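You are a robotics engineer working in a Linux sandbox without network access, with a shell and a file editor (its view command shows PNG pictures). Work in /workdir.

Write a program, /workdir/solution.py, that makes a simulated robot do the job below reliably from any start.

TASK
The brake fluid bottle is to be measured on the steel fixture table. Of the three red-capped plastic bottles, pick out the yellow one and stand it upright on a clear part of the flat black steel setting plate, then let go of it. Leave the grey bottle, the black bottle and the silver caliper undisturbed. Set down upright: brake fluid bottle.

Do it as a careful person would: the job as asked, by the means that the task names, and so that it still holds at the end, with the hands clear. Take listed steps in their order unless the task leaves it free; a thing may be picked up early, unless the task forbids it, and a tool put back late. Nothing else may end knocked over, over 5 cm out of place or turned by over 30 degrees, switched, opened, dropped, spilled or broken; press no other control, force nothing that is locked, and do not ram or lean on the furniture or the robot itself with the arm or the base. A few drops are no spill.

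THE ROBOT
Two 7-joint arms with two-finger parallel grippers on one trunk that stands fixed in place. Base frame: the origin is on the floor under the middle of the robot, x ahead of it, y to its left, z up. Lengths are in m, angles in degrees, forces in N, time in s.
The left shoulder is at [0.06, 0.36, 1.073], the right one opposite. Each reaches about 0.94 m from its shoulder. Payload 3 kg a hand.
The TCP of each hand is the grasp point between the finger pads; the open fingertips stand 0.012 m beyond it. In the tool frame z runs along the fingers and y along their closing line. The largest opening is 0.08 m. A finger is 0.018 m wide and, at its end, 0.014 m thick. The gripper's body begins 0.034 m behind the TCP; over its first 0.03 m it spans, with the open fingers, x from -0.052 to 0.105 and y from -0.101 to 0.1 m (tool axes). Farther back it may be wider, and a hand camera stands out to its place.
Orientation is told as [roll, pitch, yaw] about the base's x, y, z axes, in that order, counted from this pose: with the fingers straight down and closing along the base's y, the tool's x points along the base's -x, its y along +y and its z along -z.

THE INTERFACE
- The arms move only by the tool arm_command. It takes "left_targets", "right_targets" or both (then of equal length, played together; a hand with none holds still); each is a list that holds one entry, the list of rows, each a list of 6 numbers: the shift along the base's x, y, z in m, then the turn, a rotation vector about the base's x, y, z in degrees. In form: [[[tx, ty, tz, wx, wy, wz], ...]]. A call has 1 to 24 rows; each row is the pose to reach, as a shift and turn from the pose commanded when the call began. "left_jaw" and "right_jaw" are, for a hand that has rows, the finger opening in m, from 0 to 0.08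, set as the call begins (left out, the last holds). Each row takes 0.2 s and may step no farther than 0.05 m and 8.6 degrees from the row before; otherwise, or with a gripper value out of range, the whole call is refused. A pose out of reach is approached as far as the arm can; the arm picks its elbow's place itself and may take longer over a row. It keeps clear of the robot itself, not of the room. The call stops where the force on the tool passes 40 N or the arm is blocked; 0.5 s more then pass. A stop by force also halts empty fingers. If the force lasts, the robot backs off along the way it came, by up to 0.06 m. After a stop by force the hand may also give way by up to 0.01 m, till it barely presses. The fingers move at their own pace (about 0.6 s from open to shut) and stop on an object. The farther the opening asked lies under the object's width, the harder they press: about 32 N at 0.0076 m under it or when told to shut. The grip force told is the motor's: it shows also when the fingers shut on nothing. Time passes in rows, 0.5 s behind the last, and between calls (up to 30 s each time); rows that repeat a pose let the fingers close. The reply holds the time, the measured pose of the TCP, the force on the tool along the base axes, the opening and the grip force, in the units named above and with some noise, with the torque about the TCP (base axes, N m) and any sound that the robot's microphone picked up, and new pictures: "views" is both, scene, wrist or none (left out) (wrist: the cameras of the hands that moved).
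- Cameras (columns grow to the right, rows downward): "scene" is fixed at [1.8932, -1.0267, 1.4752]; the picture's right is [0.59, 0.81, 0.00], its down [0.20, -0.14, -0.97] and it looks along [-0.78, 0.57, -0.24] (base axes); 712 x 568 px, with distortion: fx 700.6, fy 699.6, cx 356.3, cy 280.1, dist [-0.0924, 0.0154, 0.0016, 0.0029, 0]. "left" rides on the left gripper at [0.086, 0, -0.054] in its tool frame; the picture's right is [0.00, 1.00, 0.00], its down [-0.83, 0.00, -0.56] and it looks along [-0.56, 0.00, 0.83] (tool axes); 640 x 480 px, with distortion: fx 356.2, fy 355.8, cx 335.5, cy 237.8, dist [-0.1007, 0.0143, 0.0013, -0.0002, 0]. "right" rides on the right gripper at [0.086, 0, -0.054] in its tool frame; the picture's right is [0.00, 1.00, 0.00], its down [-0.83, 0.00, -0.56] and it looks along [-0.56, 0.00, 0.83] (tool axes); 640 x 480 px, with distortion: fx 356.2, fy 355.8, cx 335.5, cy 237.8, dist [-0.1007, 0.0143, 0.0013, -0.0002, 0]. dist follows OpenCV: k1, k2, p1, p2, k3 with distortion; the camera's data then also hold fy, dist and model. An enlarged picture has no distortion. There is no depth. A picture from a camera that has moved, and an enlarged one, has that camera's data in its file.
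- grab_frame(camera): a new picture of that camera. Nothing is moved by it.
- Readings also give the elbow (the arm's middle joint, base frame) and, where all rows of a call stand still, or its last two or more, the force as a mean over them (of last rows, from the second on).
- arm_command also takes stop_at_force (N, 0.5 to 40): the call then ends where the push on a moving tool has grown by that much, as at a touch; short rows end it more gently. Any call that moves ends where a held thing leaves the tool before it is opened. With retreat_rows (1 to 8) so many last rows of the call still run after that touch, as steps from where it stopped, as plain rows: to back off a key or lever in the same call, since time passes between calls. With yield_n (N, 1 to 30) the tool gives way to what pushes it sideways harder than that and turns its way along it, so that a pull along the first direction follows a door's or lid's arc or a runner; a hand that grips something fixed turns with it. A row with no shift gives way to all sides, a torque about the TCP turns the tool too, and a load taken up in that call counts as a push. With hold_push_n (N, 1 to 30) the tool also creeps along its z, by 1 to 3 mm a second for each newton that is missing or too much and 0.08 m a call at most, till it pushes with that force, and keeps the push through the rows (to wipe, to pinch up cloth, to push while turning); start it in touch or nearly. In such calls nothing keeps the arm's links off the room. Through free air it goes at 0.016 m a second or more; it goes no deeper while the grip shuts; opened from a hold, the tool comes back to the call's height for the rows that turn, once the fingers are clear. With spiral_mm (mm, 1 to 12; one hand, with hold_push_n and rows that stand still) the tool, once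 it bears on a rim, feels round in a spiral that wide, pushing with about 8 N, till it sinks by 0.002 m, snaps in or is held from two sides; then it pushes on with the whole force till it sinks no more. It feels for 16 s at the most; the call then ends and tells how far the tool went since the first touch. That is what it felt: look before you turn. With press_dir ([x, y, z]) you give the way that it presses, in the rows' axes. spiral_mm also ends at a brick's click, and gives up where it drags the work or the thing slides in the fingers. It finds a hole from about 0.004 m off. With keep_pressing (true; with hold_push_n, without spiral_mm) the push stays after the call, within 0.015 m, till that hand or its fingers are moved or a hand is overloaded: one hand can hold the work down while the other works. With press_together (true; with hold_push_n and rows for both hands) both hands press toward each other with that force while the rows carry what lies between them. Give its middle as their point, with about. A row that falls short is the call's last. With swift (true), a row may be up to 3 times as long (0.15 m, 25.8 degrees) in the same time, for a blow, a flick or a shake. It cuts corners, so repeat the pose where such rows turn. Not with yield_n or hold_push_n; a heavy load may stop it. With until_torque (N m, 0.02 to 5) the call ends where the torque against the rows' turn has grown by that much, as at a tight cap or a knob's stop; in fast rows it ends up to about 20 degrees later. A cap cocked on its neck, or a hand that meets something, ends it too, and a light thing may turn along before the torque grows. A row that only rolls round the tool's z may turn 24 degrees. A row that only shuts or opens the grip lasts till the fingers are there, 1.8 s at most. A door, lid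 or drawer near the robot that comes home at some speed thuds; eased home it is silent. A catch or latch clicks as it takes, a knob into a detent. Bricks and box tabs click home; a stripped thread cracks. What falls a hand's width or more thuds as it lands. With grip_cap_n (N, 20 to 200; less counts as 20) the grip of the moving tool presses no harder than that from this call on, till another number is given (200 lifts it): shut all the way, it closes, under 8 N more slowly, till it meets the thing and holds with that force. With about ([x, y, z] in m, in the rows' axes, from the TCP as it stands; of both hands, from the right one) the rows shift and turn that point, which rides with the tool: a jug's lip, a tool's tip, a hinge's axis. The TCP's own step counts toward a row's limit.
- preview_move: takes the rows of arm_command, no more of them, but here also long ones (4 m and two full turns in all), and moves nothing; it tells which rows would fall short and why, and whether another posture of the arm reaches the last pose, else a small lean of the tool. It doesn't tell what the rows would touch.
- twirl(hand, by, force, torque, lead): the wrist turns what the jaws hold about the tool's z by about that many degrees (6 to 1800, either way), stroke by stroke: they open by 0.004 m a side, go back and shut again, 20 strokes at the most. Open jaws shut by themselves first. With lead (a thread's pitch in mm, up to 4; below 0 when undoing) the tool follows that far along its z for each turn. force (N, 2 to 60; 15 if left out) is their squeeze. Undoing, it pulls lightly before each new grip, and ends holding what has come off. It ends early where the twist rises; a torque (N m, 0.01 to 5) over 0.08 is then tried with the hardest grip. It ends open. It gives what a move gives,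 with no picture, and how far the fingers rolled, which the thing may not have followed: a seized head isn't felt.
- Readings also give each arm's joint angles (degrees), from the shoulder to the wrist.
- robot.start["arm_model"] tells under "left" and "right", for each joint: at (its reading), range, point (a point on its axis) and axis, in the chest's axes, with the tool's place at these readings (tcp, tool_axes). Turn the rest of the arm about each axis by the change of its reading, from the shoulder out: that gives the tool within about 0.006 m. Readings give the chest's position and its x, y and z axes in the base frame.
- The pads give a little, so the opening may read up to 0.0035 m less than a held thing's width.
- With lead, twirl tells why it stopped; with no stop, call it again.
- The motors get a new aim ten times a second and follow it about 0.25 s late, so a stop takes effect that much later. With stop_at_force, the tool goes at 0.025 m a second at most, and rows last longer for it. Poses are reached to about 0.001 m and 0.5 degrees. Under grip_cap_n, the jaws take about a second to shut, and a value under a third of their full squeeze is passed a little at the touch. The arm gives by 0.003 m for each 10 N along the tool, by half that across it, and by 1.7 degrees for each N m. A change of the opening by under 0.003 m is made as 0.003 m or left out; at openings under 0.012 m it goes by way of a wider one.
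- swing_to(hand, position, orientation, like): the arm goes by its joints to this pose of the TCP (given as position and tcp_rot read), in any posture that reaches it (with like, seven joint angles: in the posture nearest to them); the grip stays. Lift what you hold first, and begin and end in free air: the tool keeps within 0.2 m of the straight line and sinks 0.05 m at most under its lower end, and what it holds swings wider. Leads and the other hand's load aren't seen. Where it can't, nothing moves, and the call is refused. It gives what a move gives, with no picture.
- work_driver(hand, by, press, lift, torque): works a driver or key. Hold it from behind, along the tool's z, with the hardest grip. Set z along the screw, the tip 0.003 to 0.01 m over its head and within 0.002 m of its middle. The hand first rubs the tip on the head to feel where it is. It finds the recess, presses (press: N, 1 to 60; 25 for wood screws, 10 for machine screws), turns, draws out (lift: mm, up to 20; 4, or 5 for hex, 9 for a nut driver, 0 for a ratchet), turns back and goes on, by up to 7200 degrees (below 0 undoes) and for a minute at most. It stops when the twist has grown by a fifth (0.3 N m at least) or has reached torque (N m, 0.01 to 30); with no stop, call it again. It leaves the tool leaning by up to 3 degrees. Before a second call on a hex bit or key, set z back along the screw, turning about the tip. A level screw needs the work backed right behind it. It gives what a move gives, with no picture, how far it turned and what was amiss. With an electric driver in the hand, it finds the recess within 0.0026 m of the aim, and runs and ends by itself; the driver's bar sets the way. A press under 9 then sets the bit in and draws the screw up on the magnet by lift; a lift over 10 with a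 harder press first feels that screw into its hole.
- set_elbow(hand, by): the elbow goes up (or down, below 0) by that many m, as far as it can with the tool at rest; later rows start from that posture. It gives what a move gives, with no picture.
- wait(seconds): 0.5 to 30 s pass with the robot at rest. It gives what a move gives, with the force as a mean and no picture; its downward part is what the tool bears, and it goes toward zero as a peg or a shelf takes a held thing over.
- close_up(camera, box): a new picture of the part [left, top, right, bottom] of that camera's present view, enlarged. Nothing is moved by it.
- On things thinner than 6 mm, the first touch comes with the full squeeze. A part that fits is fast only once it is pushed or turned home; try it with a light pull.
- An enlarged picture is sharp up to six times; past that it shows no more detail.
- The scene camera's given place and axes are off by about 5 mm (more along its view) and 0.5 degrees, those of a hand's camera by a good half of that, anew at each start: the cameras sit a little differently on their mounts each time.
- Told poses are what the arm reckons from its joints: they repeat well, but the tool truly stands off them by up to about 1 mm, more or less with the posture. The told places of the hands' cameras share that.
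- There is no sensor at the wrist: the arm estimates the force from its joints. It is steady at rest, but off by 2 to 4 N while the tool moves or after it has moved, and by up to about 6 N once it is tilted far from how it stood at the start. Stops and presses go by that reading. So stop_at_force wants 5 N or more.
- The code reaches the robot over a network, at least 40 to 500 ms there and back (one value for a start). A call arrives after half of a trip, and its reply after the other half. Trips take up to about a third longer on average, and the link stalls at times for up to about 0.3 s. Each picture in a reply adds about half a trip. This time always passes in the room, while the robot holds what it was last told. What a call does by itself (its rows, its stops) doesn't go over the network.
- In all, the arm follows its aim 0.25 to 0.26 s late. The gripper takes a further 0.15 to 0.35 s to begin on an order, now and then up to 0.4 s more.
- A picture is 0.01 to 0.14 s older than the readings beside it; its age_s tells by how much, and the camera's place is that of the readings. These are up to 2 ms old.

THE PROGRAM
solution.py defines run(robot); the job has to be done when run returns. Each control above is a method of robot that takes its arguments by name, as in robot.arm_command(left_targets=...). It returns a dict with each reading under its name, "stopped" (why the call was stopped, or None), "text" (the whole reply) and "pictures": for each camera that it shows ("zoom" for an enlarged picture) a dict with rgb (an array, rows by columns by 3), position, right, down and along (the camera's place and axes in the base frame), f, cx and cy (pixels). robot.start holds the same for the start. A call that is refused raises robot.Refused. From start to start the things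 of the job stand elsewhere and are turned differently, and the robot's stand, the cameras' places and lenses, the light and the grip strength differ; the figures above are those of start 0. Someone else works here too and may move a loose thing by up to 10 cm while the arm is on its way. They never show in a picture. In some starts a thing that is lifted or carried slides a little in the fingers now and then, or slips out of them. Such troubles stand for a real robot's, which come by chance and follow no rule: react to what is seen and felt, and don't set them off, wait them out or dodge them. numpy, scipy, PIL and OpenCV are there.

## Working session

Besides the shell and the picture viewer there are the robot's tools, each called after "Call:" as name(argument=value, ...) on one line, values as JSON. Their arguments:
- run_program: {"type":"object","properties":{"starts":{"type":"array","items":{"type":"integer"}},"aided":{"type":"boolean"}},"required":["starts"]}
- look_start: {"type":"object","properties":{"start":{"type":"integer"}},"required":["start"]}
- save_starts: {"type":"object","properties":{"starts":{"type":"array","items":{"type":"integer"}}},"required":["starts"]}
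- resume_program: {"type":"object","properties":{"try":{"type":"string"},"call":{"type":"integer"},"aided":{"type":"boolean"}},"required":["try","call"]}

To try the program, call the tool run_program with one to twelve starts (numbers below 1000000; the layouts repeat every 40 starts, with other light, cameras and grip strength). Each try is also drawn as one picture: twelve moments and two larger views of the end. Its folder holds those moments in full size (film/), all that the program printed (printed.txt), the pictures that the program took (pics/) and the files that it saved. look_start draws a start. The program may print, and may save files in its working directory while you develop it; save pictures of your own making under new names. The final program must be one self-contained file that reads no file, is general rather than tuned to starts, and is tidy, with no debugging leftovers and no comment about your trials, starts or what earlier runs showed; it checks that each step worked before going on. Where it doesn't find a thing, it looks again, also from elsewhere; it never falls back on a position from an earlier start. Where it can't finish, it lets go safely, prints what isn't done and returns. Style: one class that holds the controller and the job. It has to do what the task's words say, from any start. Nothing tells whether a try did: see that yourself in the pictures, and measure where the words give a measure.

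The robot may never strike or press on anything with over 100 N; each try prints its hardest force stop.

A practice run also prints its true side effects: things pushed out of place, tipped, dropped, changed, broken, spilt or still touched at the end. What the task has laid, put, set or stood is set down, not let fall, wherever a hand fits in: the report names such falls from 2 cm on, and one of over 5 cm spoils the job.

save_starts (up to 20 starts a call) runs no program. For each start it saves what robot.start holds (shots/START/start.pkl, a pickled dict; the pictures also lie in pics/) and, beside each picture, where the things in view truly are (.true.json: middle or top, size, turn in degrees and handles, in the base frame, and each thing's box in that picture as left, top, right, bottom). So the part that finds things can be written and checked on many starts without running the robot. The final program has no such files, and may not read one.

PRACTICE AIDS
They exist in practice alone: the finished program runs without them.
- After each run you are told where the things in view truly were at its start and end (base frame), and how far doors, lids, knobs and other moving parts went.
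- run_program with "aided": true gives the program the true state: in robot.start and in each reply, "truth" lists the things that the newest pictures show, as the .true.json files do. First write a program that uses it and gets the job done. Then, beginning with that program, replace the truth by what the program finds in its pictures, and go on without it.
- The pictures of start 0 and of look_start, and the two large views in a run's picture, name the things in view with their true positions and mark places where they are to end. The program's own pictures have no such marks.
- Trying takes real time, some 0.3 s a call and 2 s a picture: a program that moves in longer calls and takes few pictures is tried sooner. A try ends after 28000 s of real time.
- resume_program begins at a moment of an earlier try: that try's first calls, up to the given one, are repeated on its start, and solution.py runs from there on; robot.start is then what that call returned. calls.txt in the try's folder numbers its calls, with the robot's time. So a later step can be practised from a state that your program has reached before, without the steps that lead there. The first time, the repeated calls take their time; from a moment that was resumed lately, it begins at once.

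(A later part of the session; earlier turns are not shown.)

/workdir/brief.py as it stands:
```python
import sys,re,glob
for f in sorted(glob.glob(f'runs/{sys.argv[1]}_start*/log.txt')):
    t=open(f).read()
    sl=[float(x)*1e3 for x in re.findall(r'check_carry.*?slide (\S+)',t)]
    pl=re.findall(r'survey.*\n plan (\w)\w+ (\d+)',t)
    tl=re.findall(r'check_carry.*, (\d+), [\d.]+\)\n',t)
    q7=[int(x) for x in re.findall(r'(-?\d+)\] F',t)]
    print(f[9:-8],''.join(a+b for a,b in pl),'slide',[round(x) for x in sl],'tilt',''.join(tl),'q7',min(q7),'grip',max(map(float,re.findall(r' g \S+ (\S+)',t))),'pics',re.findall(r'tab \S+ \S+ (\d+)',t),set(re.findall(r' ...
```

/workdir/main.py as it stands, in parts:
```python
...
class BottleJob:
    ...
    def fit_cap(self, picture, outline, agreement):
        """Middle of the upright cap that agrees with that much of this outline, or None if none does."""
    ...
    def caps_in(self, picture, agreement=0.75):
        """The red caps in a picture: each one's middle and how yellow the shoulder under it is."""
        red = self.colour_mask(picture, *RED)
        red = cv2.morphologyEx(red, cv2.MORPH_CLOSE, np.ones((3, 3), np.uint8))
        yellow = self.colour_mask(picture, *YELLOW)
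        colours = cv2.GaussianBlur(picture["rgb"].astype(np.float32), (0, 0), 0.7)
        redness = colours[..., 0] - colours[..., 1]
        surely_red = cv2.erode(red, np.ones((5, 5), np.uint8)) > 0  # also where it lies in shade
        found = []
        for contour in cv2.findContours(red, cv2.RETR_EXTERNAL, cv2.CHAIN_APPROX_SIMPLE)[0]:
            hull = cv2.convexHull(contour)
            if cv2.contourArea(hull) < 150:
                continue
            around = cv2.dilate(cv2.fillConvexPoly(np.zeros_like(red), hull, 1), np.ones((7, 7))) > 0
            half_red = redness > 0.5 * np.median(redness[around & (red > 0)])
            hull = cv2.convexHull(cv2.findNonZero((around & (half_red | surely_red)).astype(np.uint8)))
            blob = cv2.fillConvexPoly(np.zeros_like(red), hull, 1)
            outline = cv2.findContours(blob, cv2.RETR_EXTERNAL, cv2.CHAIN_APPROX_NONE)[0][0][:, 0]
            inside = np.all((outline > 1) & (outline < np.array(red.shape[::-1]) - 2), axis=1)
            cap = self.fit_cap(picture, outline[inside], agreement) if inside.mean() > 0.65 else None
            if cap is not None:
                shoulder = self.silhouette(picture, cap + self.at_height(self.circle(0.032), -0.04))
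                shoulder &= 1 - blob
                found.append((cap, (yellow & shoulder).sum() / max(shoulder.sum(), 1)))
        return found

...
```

View /workdir/m.png

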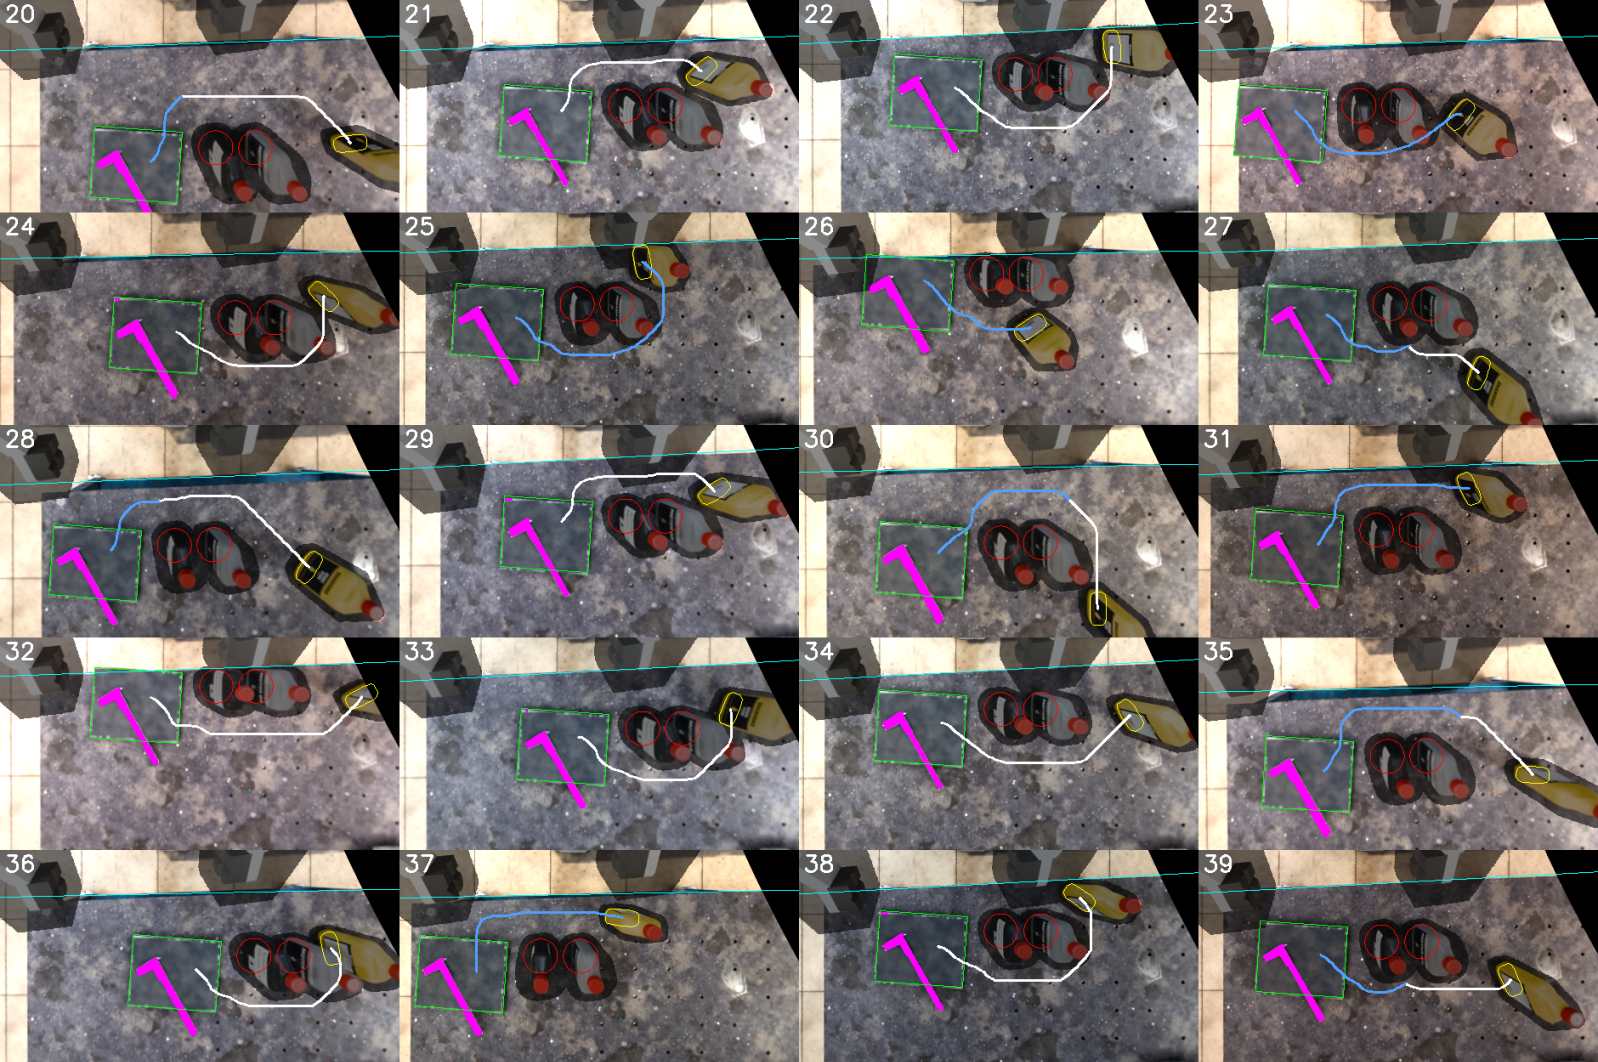

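```bash
cd /workdir && python - <<'EOF'
s=open('main.py').read()
a="""            cap = self.fit_cap(picture, outline[inside], agreement) if inside.mean() > 0.65 else None
"""
b="""            cap = self.fit_cap(picture, outline[inside], agreement) if inside.mean() > agreement - 0.1 else None
"""
assert a in s
open('main.py','w').write(s.replace(a,b))
EOF
cat main.py devtail.py > solution.py
```

```text
(no output)
```

Call:
run_program(starts=[30,37], aided=true)

```text
start 30: the program ran to its end; ended at 328 s after 165 calls; force stops 0; side effects: none; picture: runs/016_start30/film.png
truly, at the start (base frame, m): brake fluid bottle middle [0.977, 0.303, 1.011], turned 0.0 degrees; steel setting plate middle [0.812, -0.323, 0.909], turned -4.0 degrees; lid middle [0.744, -0.04, 1.115], turned 0.0 degrees; lid middle [0.744, 0.1, 1.115], turned 0.0 degrees; motor oil bottle middle [0.744, -0.04, 1.011], turned 0.0 degrees; motor oil bottle middle [0.744, 0.1, 1.011], turned 0.0 degrees; caliper slide middle [0.796, -0.389, 0.923], slid to 0.0 (shut 0.0, open 0.14); vernier caliper middle [0.898, -0.342, 0.92], turned 29.0 degrees
truly, at the end (base frame, m): brake fluid bottle middle [0.777, -0.26, 1.029], turned -52.0 degrees; steel setting plate middle [0.812, -0.323, 0.909], turned -4.0 degrees
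truly, parts that move: caliper slide slides from 0 (shut) to 140 (open) mm: 0 at the start, 0 to 0 on the way, 0 at the end; fixture power switch turns from 0 (shut) to 90 (open) degrees: 0 at the start, 0 to 0 on the way, 0 at the end; fixture test button slides from 0 (shut) to 5 (open) mm: -0 at the start, -0 to -0 on the way, -0 at the end; arbor press lever turns from 0 (shut) to 85 (open) degrees: -0 at the start, -0 to -0 on the way, -0 at the end; front toggle clamp turns from 0 (shut) to 80 (open) degrees: -0 at the start, -0 to -0 on the way, -0 at the end
The bottle has slid in the fingers; it is set down at the next safe place.
The bottle has slid in the fingers; it is set down at the next safe place.
The bottle has slid in the fingers; it is set down at the next safe place.
The bottle has slid in the fingers; it is set down at the next safe place.
Done: the brake fluid bottle stands upright on a clear part of the plate.

start 37: the program ran to its end; ended at 98 s after 48 calls; force stops 0; side effects: none; picture: runs/016_start37/film.png
truly, at the start (base frame, m): brake fluid bottle middle [0.564, 0.035, 1.011], turned 81.0 degrees; steel setting plate middle [0.767, -0.534, 0.909], turned -4.0 degrees; lid middle [0.564, 0.035, 1.115], turned 81.0 degrees; lid middle [0.7, -0.112, 1.115], turned 0.0 degrees; lid middle [0.7, -0.252, 1.115], turned 0.0 degrees; motor oil bottle middle [0.7, -0.112, 1.011], turned 0.0 degrees; motor oil bottle middle [0.7, -0.252, 1.011], turned 0.0 degrees; caliper slide middle [0.751, -0.6, 0.923], slid to 0.0 (shut 0.0, open 0.14)
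truly, at the end (base frame, m): brake fluid bottle middle [0.754, -0.477, 1.029], turned 34.0 degrees; steel setting plate middle [0.767, -0.534, 0.909], turned -4.0 degrees
truly, parts that move: caliper slide slides from 0 (shut) to 140 (open) mm: 0 at the start, 0 to 0 on the way, 0 at the end
Done: the brake fluid bottle stands upright on a clear part of the plate.
```

```bash
cd /workdir && cp main.py solution.py; python brief.py 016; grep -v wait runs/016_start30/log.txt | sed -E 's/plate \[.*clut [0-9]+//' | cut -c1-200 | head -70
```

```text
start30 l58l45r20r20r20r20 slide [19, 18, 0, 0, 0, 0, 0, 16, 18, 0, 16, 0, 0, 1, 1, 1] tilt 0101110100000011 q7 -183 grip 39.7 pics ['2', '12', '26', '36', '44', '54', '70'] 
start37 r20 slide [0, 0, 0, 1, 1, 2, 2] tilt 0011111 q7 -177 grip 40.6 pics ['2', '22'] 
   mv l 3.7 15 [0.4826, 0.2416, 1.4397] [19, -26, -1, 97, -6, 86, -74] F [1.0, -0.1, -1.1] g 0.08 0.0  
   mv r 3.7 15 [0.5221, -0.2418, 1.4347] [14, -20, 2, 93, -4, 83, -76] F [0.4, 1.8, -2.8] g 0.08 0.1  
   mv l 7.2 14 [0.4207, 0.2594, 1.5597] [40, -43, -8, 105, -27, 66, -158] F [0.5, 0.7, -0.3] g 0.08 0.0  
   mv r 7.2 14 [0.4197, -0.2597, 1.5601] [34, -43, -6, 105, -23, 65, -160] F [-0.7, 0.7, -2.5] g 0.08 0.0  
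survey cap [0.976, 0.304, 1.119] 0.0 slide 0.0  tab 0.903 0.48 2 ([0.977, 0.303, 1.011], 0.0, 0, 0.9)
 plan left 58.0 [0.59, 0.2] 
   mv l 17.2 19 [0.9763, 0.3033, 1.1757] [14, 56, -22, 44, 11, 25, -172] F [1.1, 1.6, 0.4] g 0.08 0.1  
   mv l 19.3 5 [0.9771, 0.3023, 1.1452] [16, 56, -24, 49, 14, 20, -173] F [-0.6, 0.9, 0.1] g 0.08 0.1  
   mv l 22.3 9 [0.9768, 0.3021, 1.1105] [16, 57, -23, 52, 14, 16, -173] F [0.8, 1.0, 2.1] g 0.08 0.0  
   mv l 24.9 5 [0.9768, 0.303, 1.1106] [16, 57, -23, 52, 14, 16, -173] F [0.5, 1.5, 2.1] g 0.0388 39.2  
   mv l 27.2 5 [0.9769, 0.3029, 1.1277] [16, 57, -23, 51, 13, 18, -173] F [0.0, 2.9, 0.3] g 0.0386 38.4  
pick cap [0.977, 0.302, 1.115] 0.0 slide 0.0  ([0.977, 0.303, 1.012], 0.0, 0, 0.9)
check_carry cap [0.977, 0.303, 1.113] -0.031 slide 0.019  ([0.977, 0.304, 1.012], 1.0, 0, 0.9)
 plan left 58.0 [0.93, 0.3] {'stop_soon': np.True_}
   mv l 33.8 6 [0.9769, 0.3029, 1.1443] [15, 56, -23, 49, 13, 20, -173] F [1.6, 1.1, -9.2] g 0.0385 39.1  
   mv l 36.7 6 [0.9299, 0.3006, 1.1446] [22, 43, -25, 74, 15, 10, -177] F [0.8, 1.2, -9.2] g 0.0385 39.1  
check_carry cap [0.93, 0.3, 1.13] -0.335 slide 0.018  ([0.93, 0.302, 1.029], 0.0, 1, 0.916)
 plan left 58.0 [0.93, 0.3] {'stop_soon': np.True_}
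   mv l 45.5 19 [0.9298, 0.3004, 1.1278] [22, 43, -24, 75, 15, 8, -177] F [1.3, 1.9, -4.7] g 0.0385 39.5 stopped in row 11 (left hand): the force on the tool changed by as much as was asked; the comma
   mv l 46.9 3 [0.9292, 0.3004, 1.1276] [22, 43, -23, 75, 15, 7, -177] F [0.6, 2.6, -0.2] g 0.0385 38.7  
   mv l 51.2 5 [0.9279, 0.2998, 1.1277] [22, 43, -23, 76, 15, 7, -177] F [0.4, 1.6, -0.9] g 0.0795 0.1  
   mv l 56.0 20 [0.4202, 0.2598, 1.5601] [46, -44, -10, 104, -32, 68, -154] F [1.7, 2.0, 0.1] g 0.0795 0.0  
   mv r 56.0 20 [0.4198, -0.2598, 1.5597] [34, -43, -6, 105, -23, 65, -160] F [-1.8, 0.1, -0.1] g 0.08 0.1  
survey cap [0.929, 0.304, 1.119] 0.0 slide 0.018  tab 0.903 0.48 12 ([0.929, 0.304, 1.012], 1.0, 0, 0.9)
 plan left 45.0 [0.59, 0.2] 
   mv l 65.1 18 [0.9291, 0.304, 1.1745] [24, 45, -33, 60, 24, 35, -181] F [0.4, 1.4, 0.0] g 0.0795 0.1  
   mv l 67.2 5 [0.9299, 0.3026, 1.1464] [24, 46, -32, 63, 24, 32, -181] F [0.2, 1.1, 1.3] g 0.0795 0.1  
   mv l 70.3 10 [0.9299, 0.3033, 1.111] [24, 47, -30, 66, 24, 27, -182] F [0.8, 1.2, 0.1] g 0.0795 0.1  
   mv l 73.2 5 [0.9298, 0.3037, 1.1112] [24, 47, -30, 67, 24, 27, -182] F [0.8, 1.9, 0.6] g 0.0389 39.0  
   mv l 75.5 5 [0.9298, 0.3035, 1.1263] [26, 47, -33, 65, 27, 29, -183] F [0.4, -0.1, -9.3] g 0.0389 39.5  
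pick cap [0.929, 0.304, 1.115] 0.0 slide 0.0  ([0.929, 0.304, 1.012], 1.0, 0, 0.9)
check_carry cap [0.93, 0.303, 1.13] -0.026 slide -0.0  ([0.93, 0.303, 1.027], 1.0, 0, 0.915)
 plan left 45.0 [0.59, 0.2] {'stop_soon': np.False_}
   mv l 86.1 13 [0.8007, 0.2996, 1.1266] [44, 22, -42, 106, 19, 13, -183] F [0.6, 2.0, -10.4] g 0.0387 38.7  
check_carry cap [0.8, 0.3, 1.13] -0.924 slide 0.0  ([0.801, 0.298, 1.027], 2.0, 1, 0.915)
 plan left 45.0 [0.59, 0.2] {'stop_soon': np.False_}
   mv l 97.0 14 [0.67, 0.2789, 1.1273] [71, -9, -66, 130, -51, 13, -132] F [1.3, 1.5, -8.6] g 0.0386 38.7  
check_carry cap [0.67, 0.279, 1.131] -3.833 slide 0.0  ([0.671, 0.278, 1.028], 0.0, 1, 0.915)
 plan left 45.0 [0.59, 0.2] {'stop_soon': np.False_}
   mv l 107.1 12 [0.5902, 0.2004, 1.1266] [66, -22, -51, 139, -66, 19, -122] F [1.1, 0.4, -10.1] g 0.0386 39.3  
check_carry cap [0.59, 0.2, 1.13] -13.05 slide -0.0  ([0.591, 0.2, 1.027], -9.0, 1, 0.915)
 plan left 45.0 [0.59, 0.2] {'stop_soon': np.False_}
   mv l 115.6 11 [0.5901, 0.2002, 1.1115] [65, -19, -51, 140, -68, 16, -120] F [1.4, 0.5, -7.0] g 0.0386 39.4 stopped in row 10 (left hand): the force on the tool changed by as much as was asked; the 
   mv l 116.9 3 [0.5903, 0.2, 1.1115] [65, -19, -51, 139, -68, 16, -120] F [2.7, 0.7, 3.2] g 0.0386 39.1  
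   mv l 121.1 5 [0.5899, 0.2, 1.1119] [65, -19, -51, 140, -68, 16, -120] F [-0.8, 0.8, 0.1] g 0.08 0.1  
   mv l 124.8 15 [0.4197, 0.2592, 1.5601] [64, -46, -16, 103, -45, 76, -147] F [1.1, 0.2, -0.4] g 0.08 0.1  
   mv r 124.8 15 [0.4198, -0.26, 1.5597] [34, -43, -6, 105, -23, 65, -160] F [-1.8, 2.1, -3.4] g 0.08 0.0  
survey cap [0.592, 0.202, 1.118] 174.0 slide -0.0  tab 0.903 0.48 26 ([0.591, 0.2, 1.011], -9.0, 0, 0.9)
 plan right 20.0 [0.78, -0.25] 
   mv r 133.8 18 [0.5918, 0.2014, 1.1749] [45, 30, 3, 67, -5, 63, -170] F [0.8, 2.4, -1.0] g 0.08 0.0  
   mv r 135.9 5 [0.5905, 0.2016, 1.1467] [45, 29, 3, 72, -5, 59, -169] F [0.4, 0.2, -1.7] g 0.08 0.1  
   mv r 138.8 9 [0.5906, 0.2011, 1.1126] [45, 30, 3, 77, -6, 54, -168] F [-0.1, 0.4, -1.0] g 0.08 0.1  
   mv r 141.5 5 [0.591, 0.2009, 1.1127] [45, 30, 3, 77, -6, 54, -169] F [1.3, -0.7, -1.0] g 0.0391 38.8  
   mv r 143.6 5 [0.5907, 0.2006, 1.1278] [44, 29, 4, 75, -6, 56, -169] F [-1.2, 0.3, -9.4] g 0.0391 38.7  
pick cap [0.591, 0.201, 1.115] 174.0 slide 0.0  ([0.591, 0.201, 1.012], -9.0, 0, 0.9)
check_carry cap [0.591, 0.201, 1.131] 174.006 slide 0.0  ([0.591, 0.201, 1.027], -9.0, 0, 0.915)
 plan right 20.0 [0.78, -0.25] {'stop_soon': np.False_}
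   mv r 150.6 12 [0.5744, 0.183, 1.13] [44, 24, 4, 83, -6, 53, -168] F [0.9, 0.0, -0.5] g 0.0447 0.7 stopped in row 4 (right hand): the force on the tool changed by as much as was asked; the commanded
check_carry cap [0.574, 0.183, 1.117] 173.986 slide 0.016  ([0.576, 0.182, 1.012], -10.0, 1, 0.9)
 plan right 20.0 [0.574, 0.183] {'stop_soon': np.True_}
   mv r 158.2 12 [0.5747, 0.1826, 1.1297] [44, 24, 4, 83, -6, 53, -168] F [1.6, 1.4, -0.5] g 0.0383 39.7 stopped in row 4 (right hand): the force on the tool changed by as much as was asked; the comma
   mv r 159.5 3 [0.5744, 0.1829, 1.1298] [44, 24, 4, 83, -6, 53, -168] F [1.5, 1.1, 3.9] g 0.0383 39.2  
   mv r 163.3 5 [0.5746, 0.1827, 1.1297] [44, 24, 4, 83, -6, 53, -168] F [0.1, 2.1, -0.8] g 0.08 0.0  
   mv l 167.8 19 [0.4199, 0.2596, 1.5603] [64, -46, -16, 103, -45, 75, -147] F [1.1, 0.8, -1.5] g 0.08 0.1  
   mv r 167.8 19 [0.4184, -0.2597, 1.5597] [32, -43, -5, 105, -21, 65, -161] F [-1.2, 1.3, -2.1] g 0.08 0.1  
survey cap [0.577, 0.182, 1.118] 168.0 slide 0.016  tab 0.903 0.48 36 ([0.577, 0.181, 1.012], -10.0, 0, 0.9)
 plan right 20.0 [0.78, -0.25] 
   mv r 176.8 18 [0.5754, 0.1829, 1.175] [44, 24, 4, 76, -5, 60, -170] F [1.3, 0.0, -1.6] g 0.08 0.0  
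   mv r 178.9 5 [0.5752, 0.1826, 1.1477] [44, 24, 4, 81, -6, 56, -169] F [1.1, 0.4, -2.0] g 0.08 0.0  
   mv r 181.8 9 [0.575, 0.1824, 1.1123] [43, 24, 5, 85, -6, 51, -169] F [0.6, 0.6, -2.3] g 0.08 0.0  
```

View /workdir/runs/016_start30/film.png

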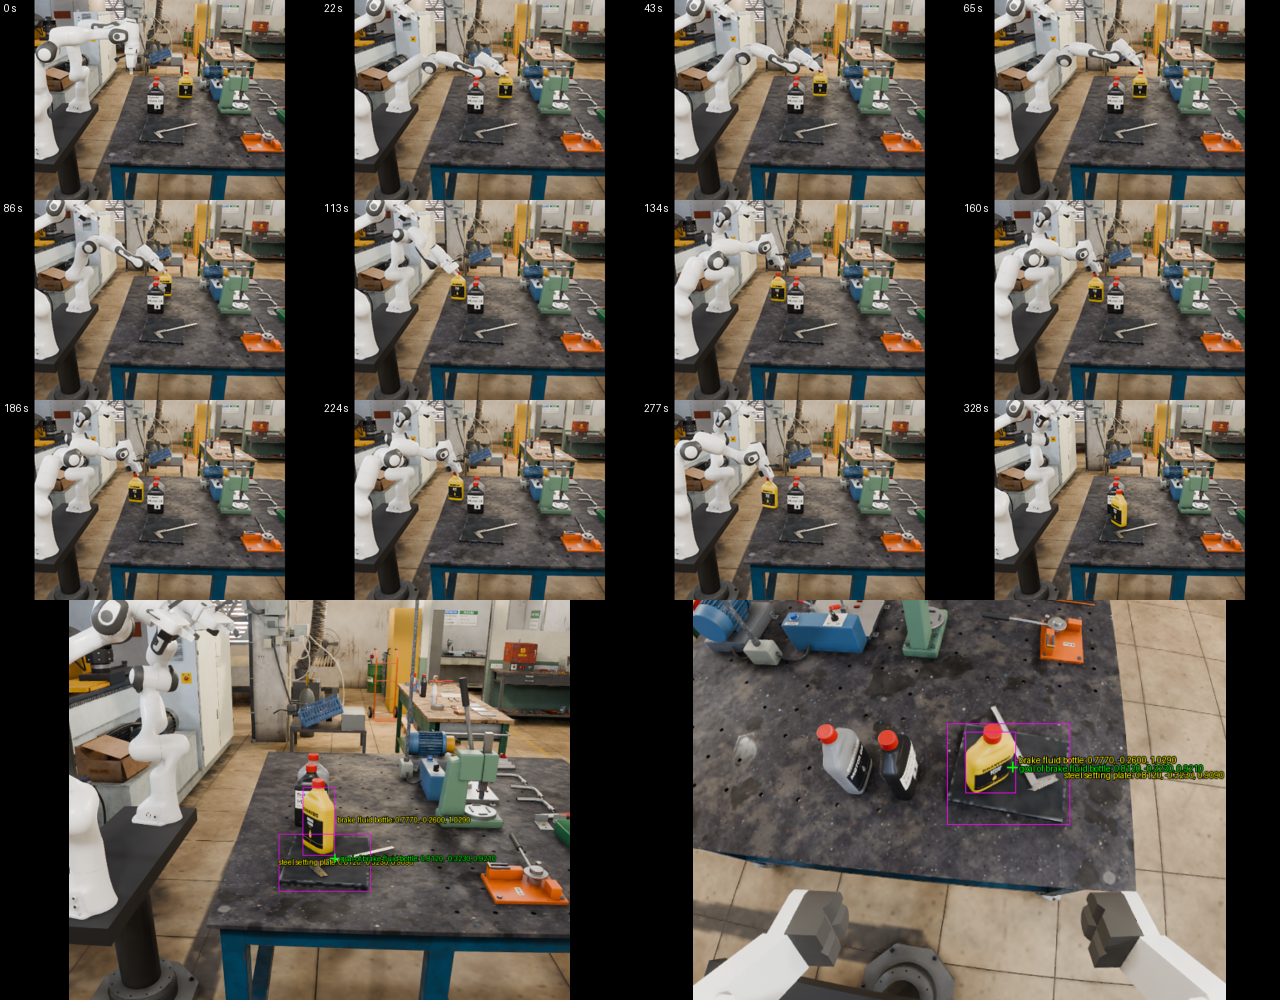

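```bash
cd /workdir && cat main.py devtail.py > solution.py
```

```text
(no output)
```

Call:
run_program(starts=[70,110,77], aided=true)

```text
start 70: the program ran to its end; ended at 85 s after 43 calls; force stops 0; side effects: none; picture: runs/017_start70/film.png
truly, at the start (base frame, m): brake fluid bottle middle [0.977, 0.303, 1.011], turned 0.0 degrees; steel setting plate middle [0.812, -0.323, 0.909], turned -4.0 degrees; lid middle [0.744, -0.04, 1.115], turned 0.0 degrees; motor oil bottle middle [0.744, -0.04, 1.011], turned 0.0 degrees; lid middle [0.744, 0.1, 1.115], turned 0.0 degrees
truly, at the end (base frame, m): brake fluid bottle middle [0.589, 0.201, 1.011], turned -9.0 degrees; steel setting plate middle [0.812, -0.323, 0.909], turned -4.0 degrees; lid middle [0.589, 0.201, 1.115], turned -9.0 degrees; lid middle [0.744, 0.1, 1.115], turned 0.0 degrees; lid middle [0.744, -0.04, 1.115], turned 0.0 degrees; motor oil bottle middle [0.744, 0.1, 1.011], turned 0.0 degrees
truly, parts that move: fixture power switch turns from 0 (shut) to 90 (open) degrees: 0 at the start, 0 to 0 on the way, 0 at the end; fixture test button slides from 0 (shut) to 5 (open) mm: -0 at the start, -0 to -0 on the way, -0 at the end; arbor press lever turns from 0 (shut) to 85 (open) degrees: -0 at the start, -0 to -0 on the way, -0 at the end; front toggle clamp turns from 0 (shut) to 80 (open) degrees: -0 at the start, -0 to -0 on the way, -0 at the end
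Starting over: the left hand fell short
Starting over: the left hand fell short
Starting over: the left hand fell short
Starting over: the left hand fell short
The hands are not clear: the left hand fell short
Not done: the brake fluid bottle is not known to stand on the plate (the left hand fell short).

start 110: the program ran to its end; ended at 80 s after 39 calls; force stops 0; side effects: none; picture: runs/017_start110/film.png
truly, at the start (base frame, m): brake fluid bottle middle [0.977, 0.303, 1.011], turned 0.0 degrees; steel setting plate middle [0.812, -0.323, 0.909], turned -4.0 degrees; lid middle [0.744, -0.04, 1.115], turned 0.0 degrees; motor oil bottle middle [0.744, -0.04, 1.011], turned 0.0 degrees; lid middle [0.744, 0.1, 1.115], turned 0.0 degrees; motor oil bottle middle [0.744, 0.1, 1.011], turned 0.0 degrees; caliper slide middle [0.796, -0.389, 0.923], slid to 0.0 (shut 0.0, open 0.14)
truly, at the end (base frame, m): brake fluid bottle middle [0.598, 0.201, 1.012], turned -9.0 degrees; steel setting plate middle [0.812, -0.323, 0.909], turned -4.0 degrees; lid middle [0.598, 0.201, 1.115], turned -9.0 degrees; lid middle [0.744, 0.1, 1.115], turned 0.0 degrees; lid middle [0.744, -0.04, 1.115], turned 0.0 degrees; motor oil bottle middle [0.744, 0.1, 1.011], turned 0.0 degrees
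truly, parts that move: caliper slide slides from 0 (shut) to 140 (open) mm: 0 at the start, 0 to 0 on the way, 0 at the end; fixture power switch turns from 0 (shut) to 90 (open) degrees: 0 at the start, 0 to 0 on the way, 0 at the end; fixture test button slides from 0 (shut) to 5 (open) mm: -0 at the start, -0 to -0 on the way, -0 at the end; arbor press lever turns from 0 (shut) to 85 (open) degrees: -0 at the start, -0 to -0 on the way, -0 at the end; front toggle clamp turns from 0 (shut) to 80 (open) degrees: -0 at the start, -0 to -0 on the way, -0 at the end
Starting over: the left hand fell short
Starting over: the left hand fell short
Starting over: the left hand fell short
Starting over: the left hand fell short
The hands are not clear: the left hand fell short
Not done: the brake fluid bottle is not known to stand on the plate (the left hand fell short).

start 77: the program ran to its end; ended at 103 s after 44 calls; force stops 0; side effects: none; picture: runs/017_start77/film.png
truly, at the start (base frame, m): brake fluid bottle middle [0.564, 0.035, 1.011], turned 81.0 degrees; steel setting plate middle [0.767, -0.534, 0.909], turned -4.0 degrees; lid middle [0.564, 0.035, 1.115], turned 81.0 degrees; lid middle [0.7, -0.112, 1.115], turned 0.0 degrees; lid middle [0.7, -0.252, 1.115], turned 0.0 degrees; motor oil bottle middle [0.7, -0.112, 1.011], turned 0.0 degrees; motor oil bottle middle [0.7, -0.252, 1.011], turned 0.0 degrees
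truly, at the end (base frame, m): brake fluid bottle middle [0.746, -0.478, 1.029], turned 34.0 degrees; steel setting plate middle [0.767, -0.534, 0.909], turned -4.0 degrees
truly, parts that move: caliper slide slides from 0 (shut) to 140 (open) mm: 0 at the start, 0 to 0 on the way, 0 at the end
Done: the brake fluid bottle stands upright on a clear part of the plate.
```

```bash
cd /workdir && cp main.py solution.py; python brief.py 017; grep -v wait runs/017_start70/log.txt | sed -E 's/plate \[.*clut [0-9]+//' | cut -c1-170 | sed -n 5,32p
```

```text
start110 l58 slide [-1, 0, 0, 0] tilt 0001 q7 -166 grip 30.7 pics ['2'] {'RAISED the left hand fell short ([0.6, 0.201, 1.028], -10.0, 1, 0.916)'}
start70 l58 slide [0, 0, 0, 0, 1] tilt 11000 q7 -166 grip 29.4 pics ['2'] {'RAISED the left hand fell short ([0.591, 0.201, 1.027], -9.0, 0, 0.915)'}
start77 r20 slide [0, 0, 0, 2, 2, 2] tilt 001111 q7 -181 grip 36.4 pics ['2', '20'] 
survey cap [0.971, 0.301, 1.117] 177.0 slide 0.0  tab 0.901 0.477 2 ([0.977, 0.303, 1.011], 0.0, 0, 0.9)
 plan left 58.0 [0.59, 0.2] 
   mv l 17.0 19 [0.9711, 0.3014, 1.1747] [9, 52, -9, 49, -6, 22, -164] F [2.9, 0.8, 0.8] g 0.0799 0.0  
   mv l 18.8 5 [0.9763, 0.3038, 1.1442] [8, 54, -9, 50, -7, 19, -164] F [1.5, -0.2, 1.3] g 0.0799 0.1  
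   mv l 21.5 9 [0.9768, 0.3032, 1.11] [9, 55, -10, 53, -8, 15, -162] F [1.4, 0.5, 1.6] g 0.0799 0.2  
   mv l 24.0 5 [0.9768, 0.3031, 1.1103] [8, 55, -10, 53, -8, 15, -162] F [2.2, 0.8, 1.8] g 0.0389 28.4  
   mv l 26.6 5 [0.9766, 0.3027, 1.1267] [8, 54, -9, 52, -8, 17, -163] F [2.3, -1.3, -8.4] g 0.0389 29.3  
pick cap [0.977, 0.303, 1.114] 0.0 slide 0.0  ([0.977, 0.303, 1.012], 0.0, 0, 0.9)
check_carry cap [0.977, 0.303, 1.13] -0.026 slide -0.0  ([0.978, 0.302, 1.028], 1.0, 1, 0.916)
 plan left 58.0 [0.59, 0.2] {'stop_soon': np.False_}
   mv l 36.1 11 [0.87, 0.2997, 1.1264] [20, 30, -20, 94, -11, -1, -157] F [2.1, -0.2, -7.9] g 0.0389 29.4  
check_carry cap [0.87, 0.3, 1.13] -0.691 slide -0.0  ([0.872, 0.299, 1.028], 1.0, 1, 0.915)
 plan left 58.0 [0.59, 0.2] {'stop_soon': np.False_}
   mv l 45.5 12 [0.7595, 0.2999, 1.1271] [49, 16, -50, 121, -18, -10, -150] F [3.3, 0.6, -8.1] g 0.0386 28.8  
check_carry cap [0.76, 0.3, 1.13] -1.367 slide -0.0  ([0.761, 0.3, 1.028], 2.0, 0, 0.916)
 plan left 58.0 [0.59, 0.2] {'stop_soon': np.False_}
   mv l 55.7 12 [0.6599, 0.2701, 1.1267] [111, 14, -107, 140, -17, -15, -151] F [1.7, 0.3, -7.9] g 0.0386 28.8  
check_carry cap [0.66, 0.27, 1.13] -4.961 slide 0.0  ([0.661, 0.27, 1.027], -1.0, 0, 0.915)
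 plan left 58.0 [0.59, 0.2] {'stop_soon': np.False_}
   mv l 64.7 11 [0.5898, 0.1999, 1.1268] [143, 19, -133, 149, -26, -16, -143] F [2.2, 0.6, -8.0] g 0.0386 28.1  
check_carry cap [0.59, 0.2, 1.129] -13.26 slide 0.001  ([0.591, 0.201, 1.027], -9.0, 0, 0.915)
 plan left 58.0 [0.59, 0.2] {'stop_soon': np.False_}
   mv l 72.8 11 [0.59, 0.1999, 1.1121] [136, 19, -126, 150, -24, -19, -144] F [2.9, -0.7, -7.5] g 0.0386 28.2 stopped in row 10 (left hand): the force on the tool changed
   mv l 74.1 3 [0.5893, 0.1999, 1.1119] [136, 19, -125, 150, -24, -19, -144] F [0.3, 0.4, 1.7] g 0.0386 28.4  
   mv l 78.0 5 [0.5889, 0.2007, 1.1115] [135, 19, -125, 150, -24, -20, -144] F [2.4, -0.5, 1.1] g 0.0799 0.2  
   mv l 81.3 15 [0.5247, 0.2197, 1.2882] [158, 24, -151, 111, -163, -33, -7] F [1.9, 0.0, 1.1] g 0.0799 0.0  
   mv r 81.3 15 [0.4201, -0.2602, 1.5603] [41, -43, -9, 104, -28, 67, -157] F [-1.6, -0.1, 1.0] g 0.0799 0.1  
survey RAISED the left hand fell short ([0.591, 0.201, 1.027], -9.0, 0, 0.915)
```

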